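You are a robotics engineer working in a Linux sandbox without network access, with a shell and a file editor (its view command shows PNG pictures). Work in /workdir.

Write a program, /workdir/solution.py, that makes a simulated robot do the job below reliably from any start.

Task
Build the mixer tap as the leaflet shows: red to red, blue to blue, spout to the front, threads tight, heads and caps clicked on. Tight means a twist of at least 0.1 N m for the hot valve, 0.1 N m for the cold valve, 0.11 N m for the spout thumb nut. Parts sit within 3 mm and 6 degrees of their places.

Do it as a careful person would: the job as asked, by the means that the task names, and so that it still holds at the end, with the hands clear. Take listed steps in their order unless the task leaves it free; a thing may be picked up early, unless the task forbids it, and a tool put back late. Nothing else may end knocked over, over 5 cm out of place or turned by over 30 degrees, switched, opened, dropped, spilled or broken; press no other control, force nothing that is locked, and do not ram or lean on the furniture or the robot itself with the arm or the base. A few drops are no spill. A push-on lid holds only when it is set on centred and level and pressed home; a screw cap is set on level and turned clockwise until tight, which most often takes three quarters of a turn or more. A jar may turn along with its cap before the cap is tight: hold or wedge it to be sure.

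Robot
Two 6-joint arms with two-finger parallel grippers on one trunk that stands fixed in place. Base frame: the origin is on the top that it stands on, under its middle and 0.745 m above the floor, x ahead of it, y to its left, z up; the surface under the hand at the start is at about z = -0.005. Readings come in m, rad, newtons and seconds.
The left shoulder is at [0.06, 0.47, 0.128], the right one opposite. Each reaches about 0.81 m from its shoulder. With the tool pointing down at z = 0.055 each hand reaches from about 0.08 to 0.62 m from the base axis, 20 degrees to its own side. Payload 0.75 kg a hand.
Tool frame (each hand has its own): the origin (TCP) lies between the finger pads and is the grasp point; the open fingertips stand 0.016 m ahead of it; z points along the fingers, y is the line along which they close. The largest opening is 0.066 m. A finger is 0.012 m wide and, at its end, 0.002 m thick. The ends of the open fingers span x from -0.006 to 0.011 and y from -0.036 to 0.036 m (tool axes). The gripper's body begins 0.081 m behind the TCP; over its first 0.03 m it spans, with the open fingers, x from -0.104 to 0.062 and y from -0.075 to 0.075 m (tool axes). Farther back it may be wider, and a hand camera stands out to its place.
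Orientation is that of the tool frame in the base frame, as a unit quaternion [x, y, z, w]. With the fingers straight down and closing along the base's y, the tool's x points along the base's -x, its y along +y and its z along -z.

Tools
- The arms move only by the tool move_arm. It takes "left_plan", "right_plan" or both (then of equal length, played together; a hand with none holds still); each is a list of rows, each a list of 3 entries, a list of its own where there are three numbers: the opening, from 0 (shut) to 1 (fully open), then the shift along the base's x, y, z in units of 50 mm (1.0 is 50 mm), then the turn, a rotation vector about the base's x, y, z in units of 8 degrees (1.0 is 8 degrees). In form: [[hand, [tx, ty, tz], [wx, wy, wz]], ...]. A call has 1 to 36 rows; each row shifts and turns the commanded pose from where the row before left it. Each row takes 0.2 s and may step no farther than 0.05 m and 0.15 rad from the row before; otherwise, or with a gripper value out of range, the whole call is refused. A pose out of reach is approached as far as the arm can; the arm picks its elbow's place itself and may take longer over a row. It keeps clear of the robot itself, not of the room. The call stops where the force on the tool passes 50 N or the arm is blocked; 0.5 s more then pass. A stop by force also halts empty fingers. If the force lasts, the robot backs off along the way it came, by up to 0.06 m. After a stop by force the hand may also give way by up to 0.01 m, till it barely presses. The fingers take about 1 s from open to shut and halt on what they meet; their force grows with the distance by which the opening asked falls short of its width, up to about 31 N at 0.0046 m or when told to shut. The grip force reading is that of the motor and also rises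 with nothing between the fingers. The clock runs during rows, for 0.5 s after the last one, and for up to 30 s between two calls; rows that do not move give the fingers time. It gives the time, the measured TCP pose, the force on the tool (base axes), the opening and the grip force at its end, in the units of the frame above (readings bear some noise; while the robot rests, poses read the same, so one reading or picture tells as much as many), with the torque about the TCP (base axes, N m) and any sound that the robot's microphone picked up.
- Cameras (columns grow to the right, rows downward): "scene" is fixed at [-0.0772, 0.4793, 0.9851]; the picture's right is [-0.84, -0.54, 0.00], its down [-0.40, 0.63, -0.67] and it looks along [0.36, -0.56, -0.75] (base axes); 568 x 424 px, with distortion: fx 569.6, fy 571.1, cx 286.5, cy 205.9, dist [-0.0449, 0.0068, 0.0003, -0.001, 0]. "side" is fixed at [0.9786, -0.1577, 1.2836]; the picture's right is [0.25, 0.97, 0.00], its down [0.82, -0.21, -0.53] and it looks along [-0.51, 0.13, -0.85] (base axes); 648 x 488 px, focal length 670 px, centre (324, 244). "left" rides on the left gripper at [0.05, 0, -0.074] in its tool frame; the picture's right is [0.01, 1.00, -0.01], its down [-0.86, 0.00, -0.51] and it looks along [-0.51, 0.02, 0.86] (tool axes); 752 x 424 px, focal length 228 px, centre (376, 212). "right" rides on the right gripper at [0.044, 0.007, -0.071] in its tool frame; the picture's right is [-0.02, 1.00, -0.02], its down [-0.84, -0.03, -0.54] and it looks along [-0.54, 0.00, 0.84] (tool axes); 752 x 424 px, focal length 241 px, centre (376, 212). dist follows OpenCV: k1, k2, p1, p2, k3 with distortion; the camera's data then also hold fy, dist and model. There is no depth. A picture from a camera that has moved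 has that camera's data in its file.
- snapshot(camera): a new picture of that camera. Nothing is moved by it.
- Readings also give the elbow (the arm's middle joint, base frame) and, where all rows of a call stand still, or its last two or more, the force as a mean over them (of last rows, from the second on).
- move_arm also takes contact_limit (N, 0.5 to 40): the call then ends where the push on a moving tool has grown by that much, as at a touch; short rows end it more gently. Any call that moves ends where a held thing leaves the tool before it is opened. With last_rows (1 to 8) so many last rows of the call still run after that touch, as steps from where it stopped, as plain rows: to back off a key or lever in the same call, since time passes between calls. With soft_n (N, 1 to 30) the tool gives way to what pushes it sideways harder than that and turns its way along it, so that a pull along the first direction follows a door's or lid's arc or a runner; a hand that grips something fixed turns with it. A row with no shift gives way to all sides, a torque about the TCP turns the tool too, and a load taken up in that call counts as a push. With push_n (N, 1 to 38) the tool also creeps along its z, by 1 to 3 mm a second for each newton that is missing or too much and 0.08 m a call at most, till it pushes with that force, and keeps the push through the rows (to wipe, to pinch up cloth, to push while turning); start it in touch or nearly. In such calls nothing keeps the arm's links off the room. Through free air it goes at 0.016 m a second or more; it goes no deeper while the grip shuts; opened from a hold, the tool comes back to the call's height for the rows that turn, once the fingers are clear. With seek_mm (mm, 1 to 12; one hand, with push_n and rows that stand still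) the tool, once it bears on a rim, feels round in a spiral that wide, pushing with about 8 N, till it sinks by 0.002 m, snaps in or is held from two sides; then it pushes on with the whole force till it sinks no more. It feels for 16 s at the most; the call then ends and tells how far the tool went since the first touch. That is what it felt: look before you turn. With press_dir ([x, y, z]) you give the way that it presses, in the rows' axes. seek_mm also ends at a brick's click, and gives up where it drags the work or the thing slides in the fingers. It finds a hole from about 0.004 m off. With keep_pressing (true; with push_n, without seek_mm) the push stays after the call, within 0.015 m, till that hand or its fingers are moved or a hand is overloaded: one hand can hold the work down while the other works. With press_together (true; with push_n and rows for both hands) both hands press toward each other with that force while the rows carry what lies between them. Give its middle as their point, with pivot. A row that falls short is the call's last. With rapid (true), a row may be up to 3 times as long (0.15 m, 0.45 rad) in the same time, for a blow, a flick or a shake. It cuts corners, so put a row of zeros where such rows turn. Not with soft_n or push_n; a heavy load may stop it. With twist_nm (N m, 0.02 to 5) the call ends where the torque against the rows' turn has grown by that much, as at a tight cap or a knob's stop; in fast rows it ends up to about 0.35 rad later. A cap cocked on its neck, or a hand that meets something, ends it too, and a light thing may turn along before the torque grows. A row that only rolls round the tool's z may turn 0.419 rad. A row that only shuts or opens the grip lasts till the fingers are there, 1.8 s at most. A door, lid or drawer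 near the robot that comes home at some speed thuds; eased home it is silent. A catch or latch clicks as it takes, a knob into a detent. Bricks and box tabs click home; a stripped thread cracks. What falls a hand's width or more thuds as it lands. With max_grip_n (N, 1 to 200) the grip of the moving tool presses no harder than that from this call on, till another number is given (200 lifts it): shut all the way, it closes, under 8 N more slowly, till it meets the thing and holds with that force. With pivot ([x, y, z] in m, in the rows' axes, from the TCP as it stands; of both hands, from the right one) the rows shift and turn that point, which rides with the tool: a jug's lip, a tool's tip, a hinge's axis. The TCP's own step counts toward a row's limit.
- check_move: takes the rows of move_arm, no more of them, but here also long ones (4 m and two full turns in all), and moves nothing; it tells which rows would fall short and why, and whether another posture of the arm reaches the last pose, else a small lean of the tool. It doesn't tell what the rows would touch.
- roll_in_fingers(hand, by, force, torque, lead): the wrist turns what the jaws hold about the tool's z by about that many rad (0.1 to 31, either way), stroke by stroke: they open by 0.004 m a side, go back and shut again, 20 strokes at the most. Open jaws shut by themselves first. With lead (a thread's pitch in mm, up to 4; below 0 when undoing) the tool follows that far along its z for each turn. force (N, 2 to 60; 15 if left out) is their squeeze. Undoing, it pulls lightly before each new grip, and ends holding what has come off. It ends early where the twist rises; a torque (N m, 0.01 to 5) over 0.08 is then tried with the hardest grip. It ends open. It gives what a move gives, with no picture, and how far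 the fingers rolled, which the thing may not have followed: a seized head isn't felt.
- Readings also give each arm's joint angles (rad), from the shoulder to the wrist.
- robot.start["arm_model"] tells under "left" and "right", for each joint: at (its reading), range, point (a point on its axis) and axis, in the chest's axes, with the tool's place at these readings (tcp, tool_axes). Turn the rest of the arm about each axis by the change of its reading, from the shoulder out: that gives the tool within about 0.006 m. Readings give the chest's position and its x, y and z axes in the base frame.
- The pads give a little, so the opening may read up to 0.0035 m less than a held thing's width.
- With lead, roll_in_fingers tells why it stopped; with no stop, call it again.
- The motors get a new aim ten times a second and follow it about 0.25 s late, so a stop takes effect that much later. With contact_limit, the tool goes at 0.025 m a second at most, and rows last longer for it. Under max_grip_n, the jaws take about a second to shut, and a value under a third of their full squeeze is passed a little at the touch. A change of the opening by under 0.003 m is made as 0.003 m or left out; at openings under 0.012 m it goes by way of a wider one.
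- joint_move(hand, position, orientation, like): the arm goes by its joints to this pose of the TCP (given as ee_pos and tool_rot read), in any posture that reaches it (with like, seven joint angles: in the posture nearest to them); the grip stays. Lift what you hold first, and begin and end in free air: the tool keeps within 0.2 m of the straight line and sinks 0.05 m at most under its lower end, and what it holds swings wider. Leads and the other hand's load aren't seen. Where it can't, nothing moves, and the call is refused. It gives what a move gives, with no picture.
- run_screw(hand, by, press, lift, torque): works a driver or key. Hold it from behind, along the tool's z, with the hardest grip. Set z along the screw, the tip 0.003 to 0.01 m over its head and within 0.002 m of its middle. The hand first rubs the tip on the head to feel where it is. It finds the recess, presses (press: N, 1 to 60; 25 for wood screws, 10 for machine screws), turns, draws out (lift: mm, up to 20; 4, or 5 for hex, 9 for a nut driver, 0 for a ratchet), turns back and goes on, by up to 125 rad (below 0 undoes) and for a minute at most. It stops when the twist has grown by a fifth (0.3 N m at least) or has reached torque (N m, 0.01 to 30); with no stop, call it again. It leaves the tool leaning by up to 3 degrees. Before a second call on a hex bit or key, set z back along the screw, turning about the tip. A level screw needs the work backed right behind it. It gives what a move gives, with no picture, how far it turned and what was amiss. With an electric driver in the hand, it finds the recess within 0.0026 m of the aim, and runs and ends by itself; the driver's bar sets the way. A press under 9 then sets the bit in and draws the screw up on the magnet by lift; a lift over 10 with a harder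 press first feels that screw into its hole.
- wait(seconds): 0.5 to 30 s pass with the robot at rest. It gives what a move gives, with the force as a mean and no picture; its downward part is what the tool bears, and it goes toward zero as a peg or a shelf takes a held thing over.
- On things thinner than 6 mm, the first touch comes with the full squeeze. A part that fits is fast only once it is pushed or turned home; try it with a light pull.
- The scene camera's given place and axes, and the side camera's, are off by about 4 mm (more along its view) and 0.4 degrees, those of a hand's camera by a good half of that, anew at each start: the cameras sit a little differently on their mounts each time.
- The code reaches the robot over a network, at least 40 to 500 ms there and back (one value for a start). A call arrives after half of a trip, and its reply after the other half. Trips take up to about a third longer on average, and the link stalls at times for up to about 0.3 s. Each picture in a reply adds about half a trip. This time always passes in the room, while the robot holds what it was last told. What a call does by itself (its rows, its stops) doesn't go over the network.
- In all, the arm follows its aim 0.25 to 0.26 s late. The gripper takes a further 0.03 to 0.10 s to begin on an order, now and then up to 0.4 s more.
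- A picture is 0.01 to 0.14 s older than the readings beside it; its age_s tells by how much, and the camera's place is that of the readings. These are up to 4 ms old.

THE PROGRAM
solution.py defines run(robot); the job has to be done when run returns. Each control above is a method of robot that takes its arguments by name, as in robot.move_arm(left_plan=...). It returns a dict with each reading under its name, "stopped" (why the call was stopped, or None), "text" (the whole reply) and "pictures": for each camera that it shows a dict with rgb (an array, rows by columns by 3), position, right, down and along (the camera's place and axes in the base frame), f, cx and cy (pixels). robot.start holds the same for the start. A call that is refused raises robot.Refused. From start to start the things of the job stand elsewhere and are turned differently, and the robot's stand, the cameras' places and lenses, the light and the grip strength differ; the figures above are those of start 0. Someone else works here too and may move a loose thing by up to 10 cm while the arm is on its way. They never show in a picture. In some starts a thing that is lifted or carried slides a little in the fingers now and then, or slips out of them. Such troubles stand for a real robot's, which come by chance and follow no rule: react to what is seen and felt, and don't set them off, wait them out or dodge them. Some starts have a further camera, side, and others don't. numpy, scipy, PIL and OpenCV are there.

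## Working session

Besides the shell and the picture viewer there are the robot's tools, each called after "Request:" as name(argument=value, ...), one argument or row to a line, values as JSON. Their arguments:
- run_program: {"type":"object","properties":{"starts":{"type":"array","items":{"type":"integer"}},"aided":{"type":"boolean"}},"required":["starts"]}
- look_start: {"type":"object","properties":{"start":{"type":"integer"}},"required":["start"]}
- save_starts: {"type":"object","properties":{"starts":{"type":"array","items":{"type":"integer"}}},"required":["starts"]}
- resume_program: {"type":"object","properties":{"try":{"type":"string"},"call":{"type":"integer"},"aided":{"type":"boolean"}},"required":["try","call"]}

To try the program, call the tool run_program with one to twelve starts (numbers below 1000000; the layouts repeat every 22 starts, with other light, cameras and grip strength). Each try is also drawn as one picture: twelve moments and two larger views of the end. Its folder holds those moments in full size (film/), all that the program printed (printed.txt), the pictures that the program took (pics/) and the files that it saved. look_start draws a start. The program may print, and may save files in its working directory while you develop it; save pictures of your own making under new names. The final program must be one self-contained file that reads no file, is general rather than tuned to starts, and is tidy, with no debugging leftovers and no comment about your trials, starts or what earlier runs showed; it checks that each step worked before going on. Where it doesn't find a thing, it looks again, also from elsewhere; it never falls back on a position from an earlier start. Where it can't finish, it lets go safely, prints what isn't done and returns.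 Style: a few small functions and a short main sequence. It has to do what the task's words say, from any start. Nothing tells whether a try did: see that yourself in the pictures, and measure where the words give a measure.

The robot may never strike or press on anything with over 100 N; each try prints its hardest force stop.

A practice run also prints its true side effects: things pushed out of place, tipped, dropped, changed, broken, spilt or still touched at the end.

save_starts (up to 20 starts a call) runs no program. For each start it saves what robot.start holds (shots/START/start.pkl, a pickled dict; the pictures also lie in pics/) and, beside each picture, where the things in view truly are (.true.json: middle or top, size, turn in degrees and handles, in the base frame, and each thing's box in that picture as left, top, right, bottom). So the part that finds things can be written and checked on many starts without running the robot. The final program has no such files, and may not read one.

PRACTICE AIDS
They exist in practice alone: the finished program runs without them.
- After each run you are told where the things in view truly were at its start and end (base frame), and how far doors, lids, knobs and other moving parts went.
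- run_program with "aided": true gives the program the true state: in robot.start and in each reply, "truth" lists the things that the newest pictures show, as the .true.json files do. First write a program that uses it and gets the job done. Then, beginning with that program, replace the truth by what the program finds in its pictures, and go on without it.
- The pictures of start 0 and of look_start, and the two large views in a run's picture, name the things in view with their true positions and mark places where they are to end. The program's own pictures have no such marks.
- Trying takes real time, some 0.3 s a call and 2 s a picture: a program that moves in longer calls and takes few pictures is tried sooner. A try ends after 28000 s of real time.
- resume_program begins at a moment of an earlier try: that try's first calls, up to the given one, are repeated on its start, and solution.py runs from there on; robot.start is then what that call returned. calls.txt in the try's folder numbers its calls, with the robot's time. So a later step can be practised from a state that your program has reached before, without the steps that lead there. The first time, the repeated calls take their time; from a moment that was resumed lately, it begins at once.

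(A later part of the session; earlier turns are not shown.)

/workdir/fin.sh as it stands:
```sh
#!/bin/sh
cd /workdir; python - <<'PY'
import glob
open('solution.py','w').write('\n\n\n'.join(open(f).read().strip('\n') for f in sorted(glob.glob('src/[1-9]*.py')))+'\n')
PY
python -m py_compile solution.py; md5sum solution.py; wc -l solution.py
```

```bash
cd /workdir && cat src/10_geometry.py src/20_shapes.py src/40_arm.py
```

```text
"""Builds the mixer tap in the leaflet's order.

Lengths are in mm. The work is planned in the board's frame (origin on its top, x away from the
robot) at the kit's nominal size; every hand picture ties the soft arms to that frame anew.
"""
from dataclasses import dataclass, field, replace
from itertools import product
from operator import itemgetter

import cv2
import numpy as np
from numpy.linalg import inv, norm
from scipy.spatial.transform import Rotation

DEG = np.pi / 180
X, Y, Z = np.eye(3)
RANDOM = np.random.default_rng(0)
by_score = itemgetter(0)


class Trouble(Exception):
    """A step did not work."""


# ---------------------------------------------------------------- poses

def pose(place=(0, 0, 0), turn=(0, 0, 0)):
    T = np.eye(4)
    T[:3, :3] = cv2.Rodrigues(np.array(turn, float))[0]
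    T[:3, 3] = place
    return T


def spin(axis, angle):
    return pose(turn=axis * angle)


def apply(T, points):
    shift = T[:3, 3] if T.ndim == 2 else T[:, None, :3, 3]
    return points @ np.swapaxes(T[..., :3, :3], -1, -2) + shift


def twist(T):
    return np.r_[T[:3, 3], Rotation.from_matrix(T[:3, :3]).as_rotvec()]


def poses_of(twists):
    T = np.tile(np.eye(4), (len(twists), 1, 1))
    T[:, :3, :3], T[:, :3, 3] = Rotation.from_rotvec(twists[:, 3:]).as_matrix(), twists[:, :3]
    return T


def slopes(function, x):
    """How the pose function(x) shifts and turns in its own frame with each entry of x."""
    back = inv(function(x))
    return np.array([twist(back @ function(x + step)) for step in np.eye(len(x)) * 1e-5]).T / 1e-5


def doubt(T, shifts, turns):
    """The covariance of the pose T in its own frame, from mm and degrees along the outer frame's axes."""
    axes = np.kron(np.eye(2), T[:3, :3])
    return axes.T @ np.diag(np.r_[shifts, np.radians(turns)] ** 2) @ axes


def lean(T):
    return np.arccos(np.clip(T[2, 2], -1, 1))


def heading(T):
    return np.arctan2(T[1, 0] - T[0, 1], T[0, 0] + T[1, 1])


def wrap(angle, period=2 * np.pi):
    return (angle + period / 2) % period - period / 2


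def kalman(x, P, H, surprise, information):
    gain = P @ H.T @ information @ inv(np.eye(len(H)) + H @ P @ H.T @ information)
    P = P - gain @ H @ P
    return x + gain @ surprise, (P + P.T) / 2


# ---------------------------------------------------------------- shapes

# How the log of red, green and blue differs between the inside and the outside of an edge.
ANY, WARM, COOL = (0, 0, 0), (1, 0, -1), (-1, 0, 1)
RED, BLUE, GOLD = (0.75, -1.15, 0.4), (-0.6, 0, 0.6), (0, 1.2, -1.2)
DARK, LIGHT = (-0.2, -0.2, -0.2), (0.2, 0.2, 0.2)
RING = np.array([(np.cos(angle), np.sin(angle), 0) for angle in np.arange(0, 360, 4) * DEG])


@dataclass
class Shape:
    solids: list = field(default_factory=list)  # cylinders: radius, foot, top, cue of the outline or None
    rims: list = field(default_factory=list)    # circles: radius, height, cue[, inside lies below (1) or above (-1)]
    boxes: list = field(default_factory=list)   # lowest corner, highest corner, cue of the outline or None
    lines: list = field(default_factory=list)   # start, end, way to the outside, cue
    tubes: list = field(default_factory=list)   # start, end, radius
    arcs: list = field(default_factory=list)    # radius, height, cue, the half toward the eye (1) or away from it (-1)
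    marks: list = field(default_factory=list)   # rims by which the underside is told from the top
    bore: float = 0                             # the radius of a hole along the axis that can be seen through


def port_shape(colour):
    return Shape([(25, 34, 40.5, None), (19, 40, 94.3, None), (19.15, 78.6, 90, colour), (13.7, 94, 97.2, None)],
                 [(24.8, 40.6, ANY), (19.15, 78.6, colour, -1), (19.15, 90, colour, 1), (13.7, 97.1, GOLD)])


def valve_shape(colour):
    return Shape([(7.5, 0, 2, None), (9.2, 1.5, 14, ANY), (9.5, 2.3, 8.2, colour), (16.2, 14, 17, ANY),
                  (14, 17, 30, None), (11.9, 30, 33, colour), (3.9, 33, 59, ANY)],
                 [(8, 0, ANY, -1), (9.5, 2.3, colour, -1), (9.5, 8.2, colour, 1), (16.2, 14, ANY),
                  (11.9, 30, colour, -1), (11.9, 33, colour, 1), (3.3, 59.5, ANY, 1)])


def head_shape(colour):
    return Shape([(12, 0, 9.5, None), (23, 9.5, 22, colour), (21, 22, 26, colour), (18, 26, 32, None)],
                 [(12, 0, ANY), (23, 9.5, colour), (18, 32, ANY), (8.5, 32, ANY)], marks=[(3.9, 0, DARK)])


def cap_shape(colour):
    return Shape([(7, 0, 5.5, colour), (10.4, 5.5, 15.6, colour)],
                 arcs=[(10.45, 15.5, colour, -1), (10.5, 5.7, colour, 1)], marks=[(7, 0, ANY)])


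def leaflet_shape(size):
    """The leaflet's stand, in the frame of its sloping face; it is not sized with the kit."""
    return Shape(boxes=[(np.divide((0, -210, back), size), np.divide((323, 210, 0), size), cue) for back, cue in ((0, WARM), (-160, None))])


def finger_shape(opening):
    """The outline of both fingers, in the frame of their tips."""
    lines = [((15.1, 18.2, -37.1), (8, 2.95, -2), (1, 0.3, 0.3)), ((6, 0.25, 0.1), (-0.5, 0.25, 0), (0, -1, 0.3)),
             ((-3.4, 0.55, -3), (-15.9, 4, -37.1), (-0.3, -1, 0))]
    return Shape(lines=[((a + Y * opening / 2) * side, (b + Y * opening / 2) * side, np.multiply(out, side), DARK)
                        for a, b, out in lines for side in ((1, 1, 1), (1, -1, 1))])


BOARD = Shape(boxes=[((-135, -300, -12), (135, 300, 0), WARM), ((-35, -125, 0), (35, 125, 34), ANY),
                     ((-10, -90, 56), (10, 90, 80), None)])
BLOCK = Shape(rims=[(10.3, 18.2, DARK)], boxes=[((-17, -17, 0), (17, 17, 18.2), ANY)])
POST = Shape([(19.5, 48, 89.6, None), (8.4, 89.6, 134, GOLD), (3, 134, 146, None)], [(19.4, 89.6, ANY), (8.4, 134, ANY)])
SEAL = Shape([(18.8, 0, 4, None)], arcs=[(18.6, 0, DARK, 1), (18.6, 4, DARK, -1), (14.2, 4, LIGHT, 1)])
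PEG = Shape([(17, 0, 8, None), (13.1, 8, 15, None)])
PIN = Shape([(7.5, 0, 15, None)])
BEARING = Shape([(19.1, 0, 5, None)], [(18.9, 0, ANY), (18.9, 5, ANY), (9.8, 5, ANY)])
SHROUD = Shape([(21.5, 0, 22, ANY)], [(21.5, 0, ANY), (21.1, 22, ANY), (4.7, 22, ANY)], marks=[(18.2, 0, DARK)])
NUT = Shape([(12, 0, 3.5, None), (16.5, 3.5, 13.5, ANY), (14, 13.5, 18, None)],
            [(16.5, 3.5, ANY), (16.5, 13.5, ANY), (13.5, 18, ANY)], marks=[(4.2, 0, DARK)])
BEND = np.array([(-19, 0, 18), (-43, 0, 23), (-122, 0, 53.3), (-131, 0, 53), (-149, 0, 34)])
TUBE = Shape(tubes=[(a, b, 8.7) for a, b in zip(BEND, BEND[1:])])
HUB = Shape([(18, 0, 39.5, ANY)], [(17.8, 0, ANY), (8.6, 1, ANY), (17.5, 39.5, ANY), (10.4, 39.5, ANY)], bore=8.8)
SPOUT = replace(HUB, tubes=TUBE.tubes)
TABLE = Shape(boxes=[((-2000, -2000, -200), (2000, 2000, -12), None)])
MAST = Shape([(52, 0, 55, None), (40, 55, 115, None), (24, 115, 700, None)])
PEDESTAL = Shape([(65, 0, 85, None), (88, 85, 130, None), (106, 130, 200, None)], boxes=[((-200, -102, -20), (102, 102, 5), None)])
FIXED = [(BOARD, pose()), (POST, pose()), (port_shape(RED), pose(Y * 90)), (port_shape(BLUE), pose(Y * -90)),
         (BLOCK, pose((-90, 180, 0))), (BLOCK, pose((-90, -180, 0)))]


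def contour(shape, eye):
    """Rows of point, step along the edge, way to the outside and cue, in the shape's frame."""
    lines, rows = list(shape.lines), []
    for radius, height, cue, *side in shape.rims + shape.marks:
        rows.append((RING * radius + Z * height, np.cross(Z, RING) * radius * 4 * DEG, Z * side[0] if side else RING, cue))
    for radius, height, cue, half in shape.arcs:
        arc = RING[(RING @ eye - radius) * (eye[2] - height) * half > 0]
        rows.append((arc * radius + Z * height, np.cross(Z, arc) * radius * 4 * DEG, arc, cue))
    for (radius, foot, top, cue), side in product(shape.solids, (-1, 1)):
        if cue and norm(eye[:2]) > radius:
            way = spin(Z, np.arctan2(eye[1], eye[0]) + side * np.arccos(radius / norm(eye[:2])))[:3, 0]
            lines.append((way * radius + Z * foot, way * radius + Z * top, way, cue))
    for (start, end, radius), side in product(shape.tubes, (-1, 1)):
        way = np.cross(end - start, eye - start) * side
        lines.append((start + way * radius / norm(way), end + way * radius / norm(way), way / norm(way), ANY))
    for (start, knee, radius), (_, end, _) in zip(shape.tubes, shape.tubes[1:]):
        along, *across = np.linalg.svd([eye - knee])[2]
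        arc = RING[::3, :2] @ across
        arc = arc[(arc @ (knee - start) > 0) & (arc @ (knee - end) > 0)]
        rows.append((knee + arc * radius, np.cross(along, arc) * radius * 12 * DEG, arc, ANY))
    for (x, y, foot), (far_x, far_y, top), cue in shape.boxes:
        corners, down = np.array([(x, y, top), (far_x, y, top), (far_x, far_y, top), (x, far_y, top)]), Z * (foot - top)
        for start, end, outside in zip(corners, np.roll(corners, 1, 0), (-X, -Y, X, Y)):
            if cue and foot < top and (eye - start) @ outside > 0:
                lines += [(start, end, outside, LIGHT), (start + down, end + down, outside, cue)]
            elif cue:
                lines.append((start, end, outside, cue))
    for start, end, outside, cue in lines:
        count = int(norm(np.subtract(end, start)) / 1.5) + 1
        step = np.subtract(end, start) / count
        rows.append((start + (np.arange(count)[:, None] + 0.5) * step, step, outside, cue))
    return np.vstack([np.hstack(np.broadcast_arrays(*row)) for row in rows])


def hidden(points, eye, bodies):
    """Which points lie behind one of the bodies (pairs of shape and pose)."""
    behind = np.zeros(len(points), bool)
    for shape, T in bodies:
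        start = apply(inv(T), points)
        ray = apply(inv(T), eye) - start + 1e-9
        nearest = -(start[:, :2] * ray[:, :2]).sum(1) / (ray[:, :2] ** 2).sum(1)
        for radius, foot, top, _ in shape.solids:
            first, last = np.sort(np.clip((np.array([[foot + 0.2], [top - 0.2]]) - start[:, 2]) / ray[:, 2], 0, 1), 0)
            passing = norm(start[:, :2] + np.array([first, nearest.clip(first, last), last])[..., None] * ray[:, :2], axis=2)
            behind |= (last > first) & (passing.min(0) < radius - 0.3) & (passing.max(0) > shape.bore)
        for low, high, _ in shape.boxes:
            first, last = np.sort([(np.add(low, 0.3) - start) / ray, (np.add(high, -0.3) - start) / ray], 0)
            behind |= last.min(1).clip(0, 1) > first.max(1).clip(0, 1)
    return behind


def distance(points, bodies):
    """How far each point lies from the nearest of the bodies; below zero inside one."""
    nearest = np.full(points.shape[:-1], np.inf)
    for shape, T in bodies:
        local = apply(inv(T), points)
        out, up = np.hypot(local[..., 0], local[..., 1]), local[..., 2]
        gaps = [np.stack([out - radius, np.maximum(foot - up, up - top)]) for radius, foot, top, _ in shape.solids]
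        gaps += [np.moveaxis(np.maximum(low - local, local - high), -1, 0) for low, high, _ in shape.boxes]
        for start, end, radius in shape.tubes:
            share = ((local - start) @ (end - start) / norm(end - start) ** 2).clip(0, 1)
            gaps.append(norm(local - start - share[..., None] * (end - start), axis=-1)[None] - radius)
        for gap in gaps:
            nearest = np.minimum(nearest, np.sqrt((gap.clip(0) ** 2).sum(0)) + np.minimum(gap.max(0), 0))
    return nearest


def skin(shape):
    """Points that span the shape."""
    rings = [RING[::6] * radius + Z * height for radius, foot, top, _ in shape.solids for height in (foot, top)]
    return np.vstack(rings + [np.linspace(start, end, 6) - Z * radius for start, end, radius in shape.tubes])


def floor(points):
    """The height of the board or the table under each point."""
    return np.where((np.abs(points[..., :2]) < (135, 300)).all(-1), 0, -12)


def resting(shape, T):
    """The pose (or poses) T, let down till the shape touches the floor."""
    points, T = apply(T, skin(shape)), T.copy()
    T[..., 2, 3] += (floor(points) - points[..., 2]).max(-1)
    return T


# ---------------------------------------------------------------- arms

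TIPS = 16.4                 # the tool's frame here lies at the fingertips, this far ahead of the TCP
UPPER, CRANK, FORE, HAND = np.hypot(60, 300), np.arctan2(60, 300), 300, 200 + TIPS
LOWEST = np.array([-3.0, -1.75, 0.42, -2.9, -1.75, -2.85])
HIGHEST = np.array([3.0, 1.17, 3.0, 2.9, 2.12, 2.85])
PARKED = np.array([0, -0.33, 1.6, 0, 1.87, 0])
DOWN = spin(Y, np.pi)
WIDE = 66
BLADE = np.array([(-3.3, -0.8, 1), (8.7, -0.8, 1), (8.7, 3, 1), (-23, 4.5, -55), (20, 4.5, -55), (20, 27, -55)])
KNUCKLE = np.array([(23, 8, -55), (23, 70, -52), (-25, 5, -70), (19, 70, -76), (-25, 70, -76)])
BODY = np.array([*product(range(-45, 41, 17), (-75, -60, -45, 45, 60, 75), (-97, -115, -135)),
                 *product(np.linspace(-104, 62, 11), range(-30, 31, 15), (-97, -135)),
                 *product((40, 62), (-20, 0, 20), (-85,)), *product((-25, 25), (-25, 25), range(-160, -260, -25))])


def forearm(side, q):
    return pose((60, 470 * side, 128), Z * q[0]) @ spin(Y, q[1]) @ pose((60, 0, 300), Y * q[2]) @ pose(Z * FORE)


def fingertips(side, q):
    return forearm(side, q) @ spin(Z, q[3]) @ spin(Y, q[4]) @ pose(Z * HAND, Z * q[5])


def joints(side, T, like):
    """The joint angles for the fingertips' pose T in the base frame, with the wrist's posture nearest to `like`."""
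    x, y, z = apply(T, -Z * HAND) - (60, 470 * side, 128)
    bend = np.arccos(np.clip((x * x + y * y + z * z - UPPER ** 2 - FORE ** 2) / (2 * UPPER * FORE), -1, 1))
    shoulder = np.arctan2(np.hypot(x, y), z) - np.arctan2(FORE * np.sin(bend), UPPER + FORE * np.cos(bend))
    q = [np.arctan2(y, x), shoulder - CRANK, bend + CRANK]
    R = inv(forearm(side, q)) @ T
    roll = like[3] + wrap(np.arctan2(R[1, 2], R[0, 2]) - like[3], np.pi)
    R = spin(Z, -roll) @ R
    return np.array([*q, roll, np.arctan2(R[0, 2], R[2, 2]), like[5] + wrap(np.arctan2(R[1, 0], R[1, 1]) - like[5])])


def gripper(opening):
    """Points on the outside of the fingers and the gripper's body."""
    finger = np.array([(x, opening / 2 + y, -z) for z in (0, 6, 13, 22, 33, 45, 58, 72)
                       for x in np.linspace(-2.3 - 0.3 * z, 7.7 + 0.2 * z, 3) for y in (1 + 0.2 * z, 2.4 + 0.45 * z)])
    return np.vstack([finger, finger * (1, -1, 1), BODY])


def on_board(state, T):
    """A pose in the base frame, given in the board's; the state begins with the board's place, heading and size."""
    T = inv(pose(state[:3], Z * state[3])) @ T
    T[:3, 3] /= state[4]
    return T


class Arm:
    """One arm. Its joints read off by errors that the bench learns, and trail their aim by sag and friction."""
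    OFFSET = np.array([0.02, 0.012, 0.015, 0.04, 0.04, 0.05])
    DRIFT = np.array([0.0015, 0.003, 0.004, 0.003, 0.003, 0.003])
    MOUNT = np.array([1.5, 1.5, 3, 0.004, 0.004, 0.004])
    SAG = np.array([0, 0.017, 0.008, 0, 0.001, 0])
    FRICTION = np.array([0.0045, 0.009, 0.007, 0.0025, 0.0025, 0.005])

    def __init__(self, bench, name, side):
        self.bench, self.name, self.side = bench, name, side
        self.offset, self.drift, self.shift = np.arange(18).reshape(3, 6) + (5 if side > 0 else 23)
        self.signs = np.array([-side, 1, 1, -side, 1, -side])
        self.sag, self.failures = self.SAG, []
        self.read(bench.robot.start)
        self.aim, self.seen, self.jaws, self.load, self.mount = self.q, self.q, WIDE, None, None

    def read(self, reply):
        """Takes the joints from a reply; the TCP's place is read more finely than they are."""
        q = np.delete(reply[self.name + "_joint angles"], 2) * self.signs
        miss = apply(inv(fingertips(self.side, q)), np.array(reply[self.name + "_ee_pos"]) * 1000) + Z * TIPS
        self.q = q + np.linalg.pinv(slopes(lambda v: fingertips(self.side, v) @ pose(-Z * TIPS), q)[:3]) @ miss
        self.opening, self.reply = reply[self.name + "_opening"] * 1000, reply
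        self.force, self.torque = np.array(reply[self.name + "_wrist_force"]), np.array(reply[self.name + "_ft_torque"])

    def call(self, control, **arguments):
        self.read(self.bench.call(control, **arguments))

    def frame(self, state, q):
        return fingertips(self.side, q + state[self.offset] + state[self.drift])

    def tool(self, q=None):
        return on_board(self.bench.state, self.frame(self.bench.state, self.q if q is None else q))

    def lens(self, state):
        return self.mount @ pose(*state[self.shift].reshape(2, 3))

    def solve(self, T, like=np.zeros(6)):
        state = self.bench.state
        T = pose(state[:3], Z * state[3]) @ pose(T[:3, 3] * (state[4] - 1)) @ T
        return joints(self.side, T, like) - state[self.offset] - state[self.drift]

    def reach(self, T, like):
        """Like `solve`, but the tool leans outward where the arm is too short for it."""
        q = self.solve(T, like)
        for angle in np.arange(1, 60) * DEG:
            if q[2] > LOWEST[2]:
                break
            across = spin(Z, q[0] - self.bench.state[3])[:3, 1]
            q = self.solve(pose(T[:3, 3], -across * angle) @ pose(-T[:3, 3]) @ T, like)
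        return np.clip(q, LOWEST - 0.1, HIGHEST + 0.05)

    def play(self, aims, **options):
        rows, last = [], fingertips(self.side, self.aim) @ pose(-Z * TIPS)
        for aim in aims:
            T = fingertips(self.side, aim) @ pose(-Z * TIPS)
            shift, turn = (T - last)[:3, 3] / 50, twist(T @ inv(last))[3:] / (8 * DEG)
            count = int(max(norm(shift), norm(turn))) + 1
            rows += [[float(self.jaws / WIDE), *np.round([shift / count, turn / count], 6).tolist()]] * count
            last = T
        for first in range(0, len(rows), 36):
            self.call("move_arm", **{self.name + "_plan": rows[first:first + 36]}, **options)
            if self.reply["stopped"]:
                self.aim = self.q - self.sag
                if "left the tool" not in self.reply["stopped"]:
                    raise Trouble(self.reply["stopped"])
                return self.jump(aims[-1])  # soft parts cause this stop too
            if "out of reach" in self.reply["text"]:
                aims = [self.q - self.sag]
                break
        self.aim = aims[-1]

    def jump(self, aim):
        """Goes to an aim by the joints, which also makes it known again after a stop."""
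        T = fingertips(self.side, aim) @ pose(-Z * TIPS)
        try:
            self.call("joint_move", hand=self.name, position=(T[:3, 3] / 1000).tolist(),
                      orientation=Rotation.from_matrix(T[:3, :3]).as_quat().tolist(),
                      like=np.insert(aim * self.signs, 2, 0).tolist())
        except Trouble:
            self.play(np.linspace(self.aim, aim, 16))
        self.aim = aim

    def relax(self):
        """Takes the present place as the aim, wherever the robot's own aim has got to."""
        self.note_sag(0, 0.006)
        self.aim = self.q - self.sag
        self.jump(self.aim)

    def note_sag(self, change, limit=0.018):
        self.sag = self.SAG + (self.sag + change - self.SAG).clip(-limit, limit)

    def follow(self, path, free=True):
        """Leads the joints along a path, making up for their sag and friction."""
        aims, way = [], np.zeros(6)
        for last, q in zip([self.q, *path], path):
            way = (way + (q - last) / 0.002).clip(-1, 1)
            aims.append(q - self.sag + way * self.FRICTION)
        self.play([*aims, aims[-1]])
        if free and np.abs(self.q - path[-1]).max() < 0.04:
            self.note_sag(0.6 * (self.q - path[-1]))

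    def glide(self, T, step=20, free=True):
        """Moves the tool straight to T and slows down at the end."""
        start, path = self.tool(), [self.q]
        change = twist(inv(start) @ T)
        count = int(max(norm(change[:3]) / step, norm(change[3:]) / 0.1)) + 1
        for share in (*np.arange(1, count) / count, 1 - 0.3 / count, 1):
            path.append(self.reach(start @ pose(*change.reshape(2, 3) * share), path[-1]))
        self.follow(path[1:], free)

    def nudge(self, shift, **options):
        """Shifts the aim without turning it, which the joints follow most smoothly."""
        shift, T = apply(spin(Z, self.bench.state[3]), shift), fingertips(self.side, self.aim)
        self.play([joints(self.side, pose(shift * share) @ T, self.aim) for share in (0.55, 0.85, 1)], **options)

    def inch(self, shift, free=True):
        """Moves the tool by a small shift; the aim goes farther, to take up the slack of friction."""
        J, before, order = np.kron(np.eye(2), self.tool()[:3, :3]) @ slopes(self.tool, self.q), self.q, shift
        slack = 0.75 * self.FRICTION
        for _ in range(12):
            strain = (self.aim + self.sag - self.q).clip(-slack, slack) + np.linalg.pinv(J)[:, :3] @ order
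            order = order + 0.6 * (shift - J[:3] @ (strain - strain.clip(-slack, slack)))
        self.nudge(order)
        strain = self.aim + self.sag - self.q
        moved = self.q - before - (self.q - before).clip(-0.001, 0.001)
        self.note_sag(free * ((strain + 3 * moved).clip(-self.FRICTION, self.FRICTION) - strain))

    def creep(self, goal, within, up=Z):
        """Goes down to a point in short steps and corrects sideways as it goes."""
        held_up = 0
        for _ in range(16):
            height = (self.tool()[:3, 3] - goal) @ up
            miss = goal + up * height - self.tool()[:3, 3]
            if -1.8 < height < 0.5 and norm(miss) < within:
                return
            drop = np.clip(height - 2 * max(norm(miss) - within, 0), min(height + 1, 0), 3)
            self.inch((0.65 * miss).clip(-2.5, 2.5) - up * drop)
            held_up = max(0, held_up + drop - 1.5 * abs((self.tool()[:3, 3] - goal) @ up - height))
            within += 0.03
            if held_up > 7:
                break
        self.relax()

    def sink(self, goal):
        """Goes down to a point, or until something holds the tool up; it yields sideways."""
        held_up = 0
        while held_up < 7 and self.tool()[2, 3] > goal[2] + 0.8:
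            miss = goal - self.tool()[:3, 3]
            self.inch(np.r_[0.5 * (miss - miss.clip(-0.7, 0.7))[:2], max(miss[2], -4)], free=False)
            held_up = max(0, held_up + self.tool()[2, 3] - goal[2] - max(0, -miss[2] - 4))

    def feel_round(self, goal, steps):
        """Circles ever wider over a point with a light push down, till the tool drops into a hole."""
        T = self.tool()
        T[:2, 3] = goal[:2]
        for step in range(steps):
            angles = (step + np.array([1, 2, 3]) / 3) * np.pi / 4
            self.follow([self.reach(pose(spin(Z, a)[:3, 0] * a / 5 - Z * 4.5) @ T, self.q) for a in angles], free=False)
            if self.tool()[2, 3] < T[2, 3] - 2:
                return True
        return False

    def insert(self, goal, enough):
        """Works the tool down to a point by feel, and tells whether it got near enough."""
        self.sink(goal)
        for steps in (40, 8):
            if self.tool()[2, 3] < goal[2] + enough or not self.feel_round(goal, steps):
                break
            goal = np.r_[self.tool()[:2, 3], goal[2]]
            self.sink(goal)
        return self.tool()[2, 3] < goal[2] + enough

    def clearance(self, tools, bodies):
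        points = gripper(self.opening) / self.bench.state[4]
        for swing in np.linspace(-1.6, 1.6, 7) if self.load else ():  # a load may swing between the fingers
            points = np.vstack([points, apply(spin(Y, swing) @ self.load.in_hand, skin(self.load.shape))])
        return distance(apply(np.array(tools), points), bodies).min()

    def rise(self, T):
        """Glides up to T. The robot holds a hand back near its mast, so it is then led farther out."""
        away = (T - on_board(self.bench.state, pose()))[:3, 3] * (1, 1, 0)
        self.glide(T)
        for out in (20, 40, 60):
            if self.tool()[2, 3] > T[2, 3] - 20:
                return
            self.jump(self.reach(pose(away * out / norm(away)) @ T, self.q) - self.SAG)
        raise Trouble("the hand does not rise")

    def travel(self, q):
        """Goes to these joint angles over whatever stands in the way, and no higher than it must."""
        ends, bodies, ways = [(self.tool(), self.q), (self.tool(q), q)], self.bench.obstacles(self.load), []
        for height in range(int(min(260, *(T[2, 3] for T, _ in ends))), 360 if self.load else 280, 20):
            up, over = (self.reach(pose(Z * max(height - T[2, 3], 0)) @ T, like) for T, like in ends)
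            tools = [self.tool(v) for v in np.linspace(up, over, int(np.abs(over - up).max() / 0.04) + 2)]
            ways.append((min(self.clearance(tools, bodies), 20) - 0.01 * height, up, over))
        _, up, over = max(ways, key=by_score)
        if self.tool(up)[2, 3] > self.tool()[2, 3] + 1:
            self.rise(self.tool(up))
        self.note_sag(0, 0.006)
        for between in np.linspace(self.q, over, int(np.abs(over - self.q).max() / 1.3) + 2)[1:]:
            self.jump(between - self.sag)
        self.glide(ends[1][0])

    def grip(self, opening, **options):
        """Moves the fingers, after taking the strain out of the joints."""
        self.play([self.q - self.sag])
        self.jaws = opening
        self.play([self.aim] * 2, **options)

    def holds(self, part):
        return abs(self.opening / self.bench.state[4] - part.width) < 1.4 + 0.12 * part.width

    def look(self):
        """Takes a picture with the hand's camera and learns from it where the hand truly is."""
        picture = self.bench.call("snapshot", camera=self.name)["pictures"][self.name]
        view = View(picture, None)
        if self.mount is None:
            self.mount = inv(fingertips(self.side, self.q)) @ camera_pose(picture)
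            self.bench.learn(View(picture, None), self.lens, [(finger_shape(WIDE + 0.2), pose())], [])
        miss = twist(inv(fingertips(self.side, self.q) @ self.mount) @ camera_pose(picture)) * (1, 1, 1, 500, 500, 500)
        J = slopes(lambda q: fingertips(self.side, q) @ self.mount, self.q).T * (1, 1, 1, 500, 500, 500)
        self.q = self.q + np.linalg.solve(J @ J.T + 2500 * np.eye(6), J @ miss)
        for hull, side in product((BLADE, KNUCKLE), (1, -1)):
            view.cover(apply(inv(self.lens(self.bench.state)), (hull + Y * self.opening / 2) * (1, side, 1)))
        self.bench.fade(self.drift, self.DRIFT, 0.95 * np.exp(-norm(self.q - self.seen)))
        self.seen = self.q
        held = [(self.load.shape, self.tool() @ self.load.in_hand)] if self.load else []
        view.located = self.bench.learn(view, lambda state: on_board(state, self.frame(state, self.q) @ self.lens(state)),
                                        FIXED, self.bench.loose() + held)
        return view
```

```bash
cd /workdir && cat src/30_view.py src/50_bench.py; nproc
```

```text
# ---------------------------------------------------------------- pictures

def camera_pose(picture):
    axes = np.array([picture[name] for name in ("right", "down", "along")]).T
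    return pose(np.array(picture["position"]) * 1000, Rotation.from_matrix(axes).as_rotvec())


def tinted(log_rgb, colour):
    return ((log_rgb @ colour - 0.17) / 0.15).clip(0, 1)


class View:
    """A picture with its camera's pose T."""

    def __init__(self, picture, T):
        self.T = T
        self.focal = np.array([picture["f"], picture.get("fy", picture["f"])])
        self.centre = np.array([picture["cx"], picture["cy"]]) - 0.5
        self.bend = picture.get("dist", (0, 0))
        self.rgb = cv2.GaussianBlur(picture["rgb"].astype(np.float32), (0, 0), 0.8)
        self.log = np.log(self.rgb + 24)
        self.clear = np.pad(np.ones(np.array(self.rgb.shape[:2]) - 6, np.uint8), 3)
        self.gradients = {}

    def pixels(self, local):
        flat = local[..., :2] / np.maximum(local[..., 2:], 1)
        if self.bend[0]:
            r2 = np.minimum((flat ** 2).sum(-1, keepdims=True), 1)
            flat = flat * (1 + self.bend[0] * r2 + self.bend[1] * r2 ** 2)
        return np.clip(flat * self.focal + self.centre, -9e3, 9e3)

    def at(self, image, uv):
        u, v = np.moveaxis(np.rint(uv).astype(int), -1, 0)
        return image[v.clip(0, image.shape[0] - 1), u.clip(0, image.shape[1] - 1)]

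    def sample(self, image, points):
        return self.at(image, self.pixels(apply(inv(self.T), points)))

    def gleam(self, points):
        """How bright the brighter of these points are, against the picture as a whole."""
        grey = self.rgb.mean(2)
        return np.percentile(self.sample(grey, points), 80) / np.median(grey[self.clear > 0])

    def cover(self, local):
        """Marks what lies behind the hull of these points (camera frame) as hidden."""
        cv2.fillConvexPoly(self.clear, cv2.convexHull(self.pixels(local).round().astype(np.int32)), 0)

    def project(self, edges, T):
        """Pixels, outward normals and lengths of the edges of a thing at pose (or poses) T."""
        T = inv(self.T) @ T
        uv, ahead, outside = (self.pixels(apply(T, edges[:, :3] + step)) for step in (0, edges[:, 3:6], edges[:, 6:9]))
        length = norm(ahead - uv, axis=-1) + 1e-9
        normal = (ahead - uv)[..., ::-1] * (1, -1) / length[..., None]
        return uv, normal * np.sign((normal * (outside - uv)).sum(-1, keepdims=True)), length

    def edges(self, bodies, others, frame, spacing=3):
        """The bodies' edges that show, about `spacing` pixels apart, in the given frame."""
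        rows, eye = [], self.T[:3, 3]
        for shape, T in bodies:
            local, M = contour(shape, apply(inv(T), eye)), inv(frame) @ T
            rows.append(np.c_[apply(M, local[:, :3]), local[:, 3:6] @ M[:3, :3].T, local[:, 6:9] @ M[:3, :3].T, local[:, 9:]])
        rows = np.vstack(rows)
        uv, _, length = self.project(rows, frame)
        rows = rows[(self.at(self.clear, uv) > 0) & (np.diff(np.cumsum(length) // spacing, prepend=0) > 0)]
        return rows[~hidden(apply(frame, rows[:, :3]), eye, [*bodies, *others])]

    def scores(self, edges, poses, blur):
        """For each of some like poses, how well the picture bears out the edges: 0 for not at all, at most 1."""
        if blur not in self.gradients:
            soft = cv2.GaussianBlur(self.log, (0, 0), blur) * np.hypot(blur, 1) / 10
            self.gradients[blur] = np.dstack([cv2.Sobel(soft, -1, k, 1 - k) * self.clear[..., None] for k in (1, 0)])
        result, cue = [], edges[:, 9:].astype(np.float32)
        nu, nv = self.project(edges, poses[len(poses) // 2])[1].astype(np.float32).T[..., None]
        for batch in np.array_split(inv(self.T) @ poses, len(poses) * len(edges) // 100000 + 1):
            du, dv = np.split(self.at(self.gradients[blur], self.pixels(apply(batch, edges[:, :3]))), 2, -1)
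            across, along = du * nu + dv * nv, du * nv - dv * nu
            power, stray, tint = (np.einsum("...i,...i", a, b) for a, b in ((across, across), (along, along), (across, cue)))
            score = np.maximum(power - 3 * stray, 0) / (power + 0.001) * np.where(cue.any(1), np.tanh(-tint / 0.02), 1)
            result.append(score.sum(-1) / max(len(edges), 12))
        return np.concatenate(result)

    def paint(self, colour, place, known):
        """A mask of where the colour shows round a place, but not on known things."""
        mask = tinted(self.log, colour) * self.clear
        (rows, columns), eye = np.nonzero(mask), self.T[:3, 3]
        rays = np.c_[(np.c_[columns, rows] - self.centre) / self.focal, np.ones(len(rows))] @ self.T[:3, :3].T
        points = eye + rays * (rays @ (place - eye) / (rays ** 2).sum(1))[:, None]
        near = norm(points - place, axis=1) < 45
        near[near] = ~hidden(points[near] + rays[near] * 25, eye, [body for body in known if not body[0].boxes])
        mask[rows, columns] *= near
        return mask

    def overlaps(self, shape, colour, mask, poses):
        """For each of some like poses, how well the shape's faces of that colour cover the mask: 0 to 1."""
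        T = inv(self.T) @ poses[len(poses) // 2]
        points = np.vstack([RING * min(radius, radius + top - up, radius + up - foot) + Z * up.clip(foot, top)
                            for radius, foot, top, cue in shape.solids if cue == colour
                            for up in np.arange(foot - radius, top + radius, 0.8)])
        points, grain = points[~hidden(apply(T, points), np.zeros(3), [(shape, T)])], max(1, self.focal[0] / T[2, 3])
        points = points[np.unique(self.pixels(apply(T, points)) // grain @ (1, 1e4), return_index=True)[1]]
        return 2 * self.sample(mask, apply(poses, points)).sum(1) / (len(points) + mask.sum() / grain ** 2 + 1)

    def search(self, edges, T, spread):
        """The pose round T that the picture bears out best."""
        def scatter(count, share):
            return poses_of(RANDOM.multivariate_normal(np.zeros(6), spread, count, "ignore") * share)

        edges, best, share = edges[::len(edges) // 120 + 1], T[None], 1.3
        span = np.median(norm(self.project(edges, T @ scatter(30, 1))[0] - self.project(edges, T)[0], axis=-1))
        while span * share > 1:
            count = int(np.clip(15 * (span * share) ** 2, 400, 8000))
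            poses = np.insert(best[RANDOM.integers(len(best), size=count)] @ scatter(count, share), count // 2, best[0], 0)
            best = poses[np.argsort(-self.scores(edges, poses, int(np.clip(span * share / 3, 1, 3))))[:12]]
            share /= 2.2
        return best[0]

    def match(self, edges, T, reach):
        """The nearest strong edge across each modelled one: pixel, normal and weight."""
        uv, normal, _ = self.project(edges, T)
        offsets = np.arange(-reach - 1.5, reach + 1.6, 0.5)
        spots = (uv[:, None] + offsets[:, None] * normal[:, None]).astype(np.float32)
        rgb = cv2.remap(self.rgb, spots, None, cv2.INTER_CUBIC, borderMode=cv2.BORDER_REPLICATE).clip(0) + 24
        step = norm(rgb[:, 3:-1] - rgb[:, 1:-3], axis=2)
        before, here, after = step[:, :-2], step[:, 1:-1], step[:, 2:]
        change, cue = np.log(rgb[:, :-6] / rgb[:, 6:]), edges[:, None, 9:]
        agree = np.where(cue.any(2), np.tanh((change * cue).sum(2) / 0.06).clip(0), 1)
        strength = np.tanh((norm(change, axis=2) - 0.05) / 0.25).clip(0) * agree * ((here > before) & (here >= after))
        best = np.arange(len(uv)), (strength * here ** 0.25 * np.exp(-(offsets[3:-3] / reach) ** 2)).argmax(1)
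        shift = offsets[3:-3] + 0.25 * ((after - before) / np.maximum(2 * here - before - after, 1e-6)).clip(-1, 1)
        return uv + shift[best][:, None] * normal, normal, strength[best]

    def fit(self, edges, T, expected, spread):
        """Pulls the pose T onto the picture: pose, what the picture tells of it, and the share of edges found."""
        points, stiffness = edges[:, :3], inv(spread)
        moves = np.array([np.broadcast_to(a, points.shape) for a in np.eye(3)] + [np.cross(a, points) for a in np.eye(3)])
        for reach in (5, 4, 3, 2, 2):
            found, normal, strength = self.match(edges, T, reach)
            uv = self.pixels(apply(inv(self.T) @ T, points))
            J = ((self.pixels(apply(inv(self.T) @ T, points + 1e-4 * moves)) - uv) * normal).sum(2).T / 1e-4
            gap, strayed, change = ((found - uv) * normal).sum(1), twist(inv(expected) @ T), np.zeros(6)
            for _ in range(4):
                close = 1 / (1 + ((gap - J @ change) * 3 / reach) ** 2)
                weighted = J.T * strength * close * 0.5
                change = np.linalg.solve(weighted @ J + stiffness, weighted @ gap - stiffness @ strayed)
            T = T @ pose(change[:3], change[3:])
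        return T, weighted @ J, np.mean(np.minimum(3 * strength, 1) * close)

    def track(self, bodies, others, T, spread):
        """Where the frame T, which carries the bodies, truly is: as `fit` gives it."""
        edges = self.edges(bodies, others, T)
        if len(edges) >= 15:
            found = self.search(edges, T, spread)
            edges = self.edges([(shape, found @ inv(T) @ place) for shape, place in bodies], others, found)
            if len(edges) >= 15:
                return self.fit(edges, found, T, spread)
        return T, np.zeros((6, 6)), 0.0


# ---------------------------------------------------------------- the bench

LOOKOUTS = [(-20, 120, -75), (-130, 200, -10), (-80, 300, -55), (60, 300, -120), (120, 200, -165)]  # x, y, degrees


def find_board(picture):
    """The board's place, heading and size, from the wood's colour in a fixed camera's picture; and how well it fits."""
    view = View(picture, camera_pose(picture))
    ground = np.moveaxis(np.mgrid[-100:720:4, -600:600:4, 7:8], 0, -1)[:, :, 0]
    warmth = view.sample(view.log @ WARM, ground)
    warmth = (warmth - np.median(warmth)).clip(0, 0.4).astype(np.float32) * view.sample(view.clear, ground)
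    patch = np.moveaxis(np.mgrid[-220:221:4, -360:361:4, :1], 0, -1)[:, :, 0]
    found = []
    for turn, size in product(np.arange(-20, 21) * DEG, np.arange(0.9, 1.11, 0.02)):
        outline = floor(apply(spin(Z, -turn), patch) / (size + 0.005)).astype(np.float32)
        _, score, _, (column, row) = cv2.minMaxLoc(cv2.matchTemplate(warmth, outline, cv2.TM_CCOEFF_NORMED))
        found.append((score, [*ground[row, column] - patch[0, 0], turn, size]))
    return max(found)


class Bench:
    """What is known of the board's pose, the arms' errors and the parts."""

    def __init__(self, robot, parts):
        self.robot, self.parts, self.sounds = robot, parts, ""
        self.arms = [Arm(self, "left", 1), Arm(self, "right", -1)]
        self.leaflet = pose((170, 0, -12), -Y * 55 * DEG)
        self.state = np.r_[0, 0, 0, 0, 1, np.zeros(36)]
        self.spread = np.diag(np.r_[10, 12, 5, DEG, 0.015, np.tile(np.r_[Arm.OFFSET, Arm.DRIFT, Arm.MOUNT], 2)] ** 2)

    def call(self, control, **arguments):
        try:
            reply = getattr(self.robot, control)(**arguments)
        except self.robot.Refused as refusal:
            raise Trouble(refusal) from None
        self.sounds += reply["text"].partition("heard:")[2].partition("\n")[0]
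        return reply

    def loose(self, but=None):
        return [(part.shape, part.pose) for part in self.parts if part.pose is not None and part is not but]

    def obstacles(self, but=None):
        robot = [(MAST, pose()), (PEDESTAL, pose((60, 470, 0))), (PEDESTAL, pose((60, -470, 0)))]
        pegs = [(PIN if part.shape.tubes else PEG, pose(part.peg[:3, 3] * (1, 1, 0))) for part in self.parts if part.peg is not None]
        room = [(TABLE, pose()), (leaflet_shape(self.state[4]), self.leaflet)]
        return [*FIXED, *room, *pegs, *[(shape, on_board(self.state, T)) for shape, T in robot], *self.loose(but)]

    def arms_out(self):
        return [arm for arm in self.arms if np.abs(arm.q - PARKED).max() > 0.15]

    def make_way(self, but=None):
        for arm in self.arms_out():
            if arm is not but:
                arm.travel(PARKED)

    def survey(self, lookouts):
        """Pictures of the whole bench, from both hands."""
        views = []
        for arm in self.arms:
            self.make_way(arm)
            arm.jaws = WIDE
            for x, y, turn in lookouts:
                arm.travel(arm.reach(pose((x, y * arm.side, 200), Z * turn * DEG * arm.side) @ DOWN, PARKED))
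                views.append(arm.look())
        views = [view for view in views if view.located]
        if not views:
            raise Trouble("the board is not to be seen")
        self.find_leaflet(views)
        return views

    def find_leaflet(self, views):
        best = self.leaflet[None]
        for share in (1, 0.5, 0.2, 0.08):
            steps = poses_of(RANDOM.normal(0, (20, 50, 0, 0, 0, 0.1), (3000, 6)) * share)
            poses = np.insert(steps @ best[RANDOM.integers(len(best), size=3000)], 1500, best[0], 0)
            edges = [view.edges([(leaflet_shape(self.state[4]), best[0])], FIXED, best[0], 12) for view in views]
            scores = sum(view.scores(some, poses, 2) * len(some) for view, some in zip(views, edges) if len(some))
            best = poses[np.argsort(-scores)[:20]]
        self.leaflet = best[0]

    def fade(self, entries, size, kept):
        """Lets some entries of the state wander, as they do with an arm's posture."""
        self.state[entries] *= kept
        self.spread[entries] *= kept
        self.spread[:, entries] *= kept
        self.spread[entries, entries] += (1 - kept ** 2) * size ** 2

    def learn(self, view, camera, bodies, others):
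        """Corrects the state so that the bodies, seen from camera(state), lie where the view shows them."""
        def trial(shove):
            P = self.spread + np.diag(np.r_[shove, shove, 0, shove / 300, np.zeros(37)] ** 2)
            found, information, quality = view.track(bodies, others, view.T, H @ P @ H.T)
            return quality - 0.027 * shove ** 0.5, found, information, P

        view.T, H, expected = camera(self.state), -slopes(camera, self.state), self.state
        trials = [trial(0.1), trial(5)]  # the board can slide
        if max(trials, key=by_score)[0] < 0.55:
            trials += [trial(12), trial(25)]
        quality, found, information, P = max(trials, key=by_score)
        if quality > 0.37:
            for _ in range(2):
                surprise = twist(inv(view.T) @ found @ inv(view.T) @ camera(self.state)) + H @ (self.state - expected)
                self.state = expected + P @ H.T @ np.linalg.solve(H @ P @ H.T, surprise)
            self.spread = kalman(self.state, P, H, surprise, information)[1]
            view.T = camera(self.state)
        return quality > 0.37


2
```

```bash
cd /workdir && ./fin.sh && cp -r src src_058 && cp solution.py solution_058.py && python -m pyflakes solution.py 2>&1 | head; grep -n -E "truth|open\(|pickle|imwrite" solution.py | head
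```

```text
5d3fddfe2a9fd958d6113524f0cf2297  solution.py
1524 solution.py
python3.13: No module named pyflakes
```

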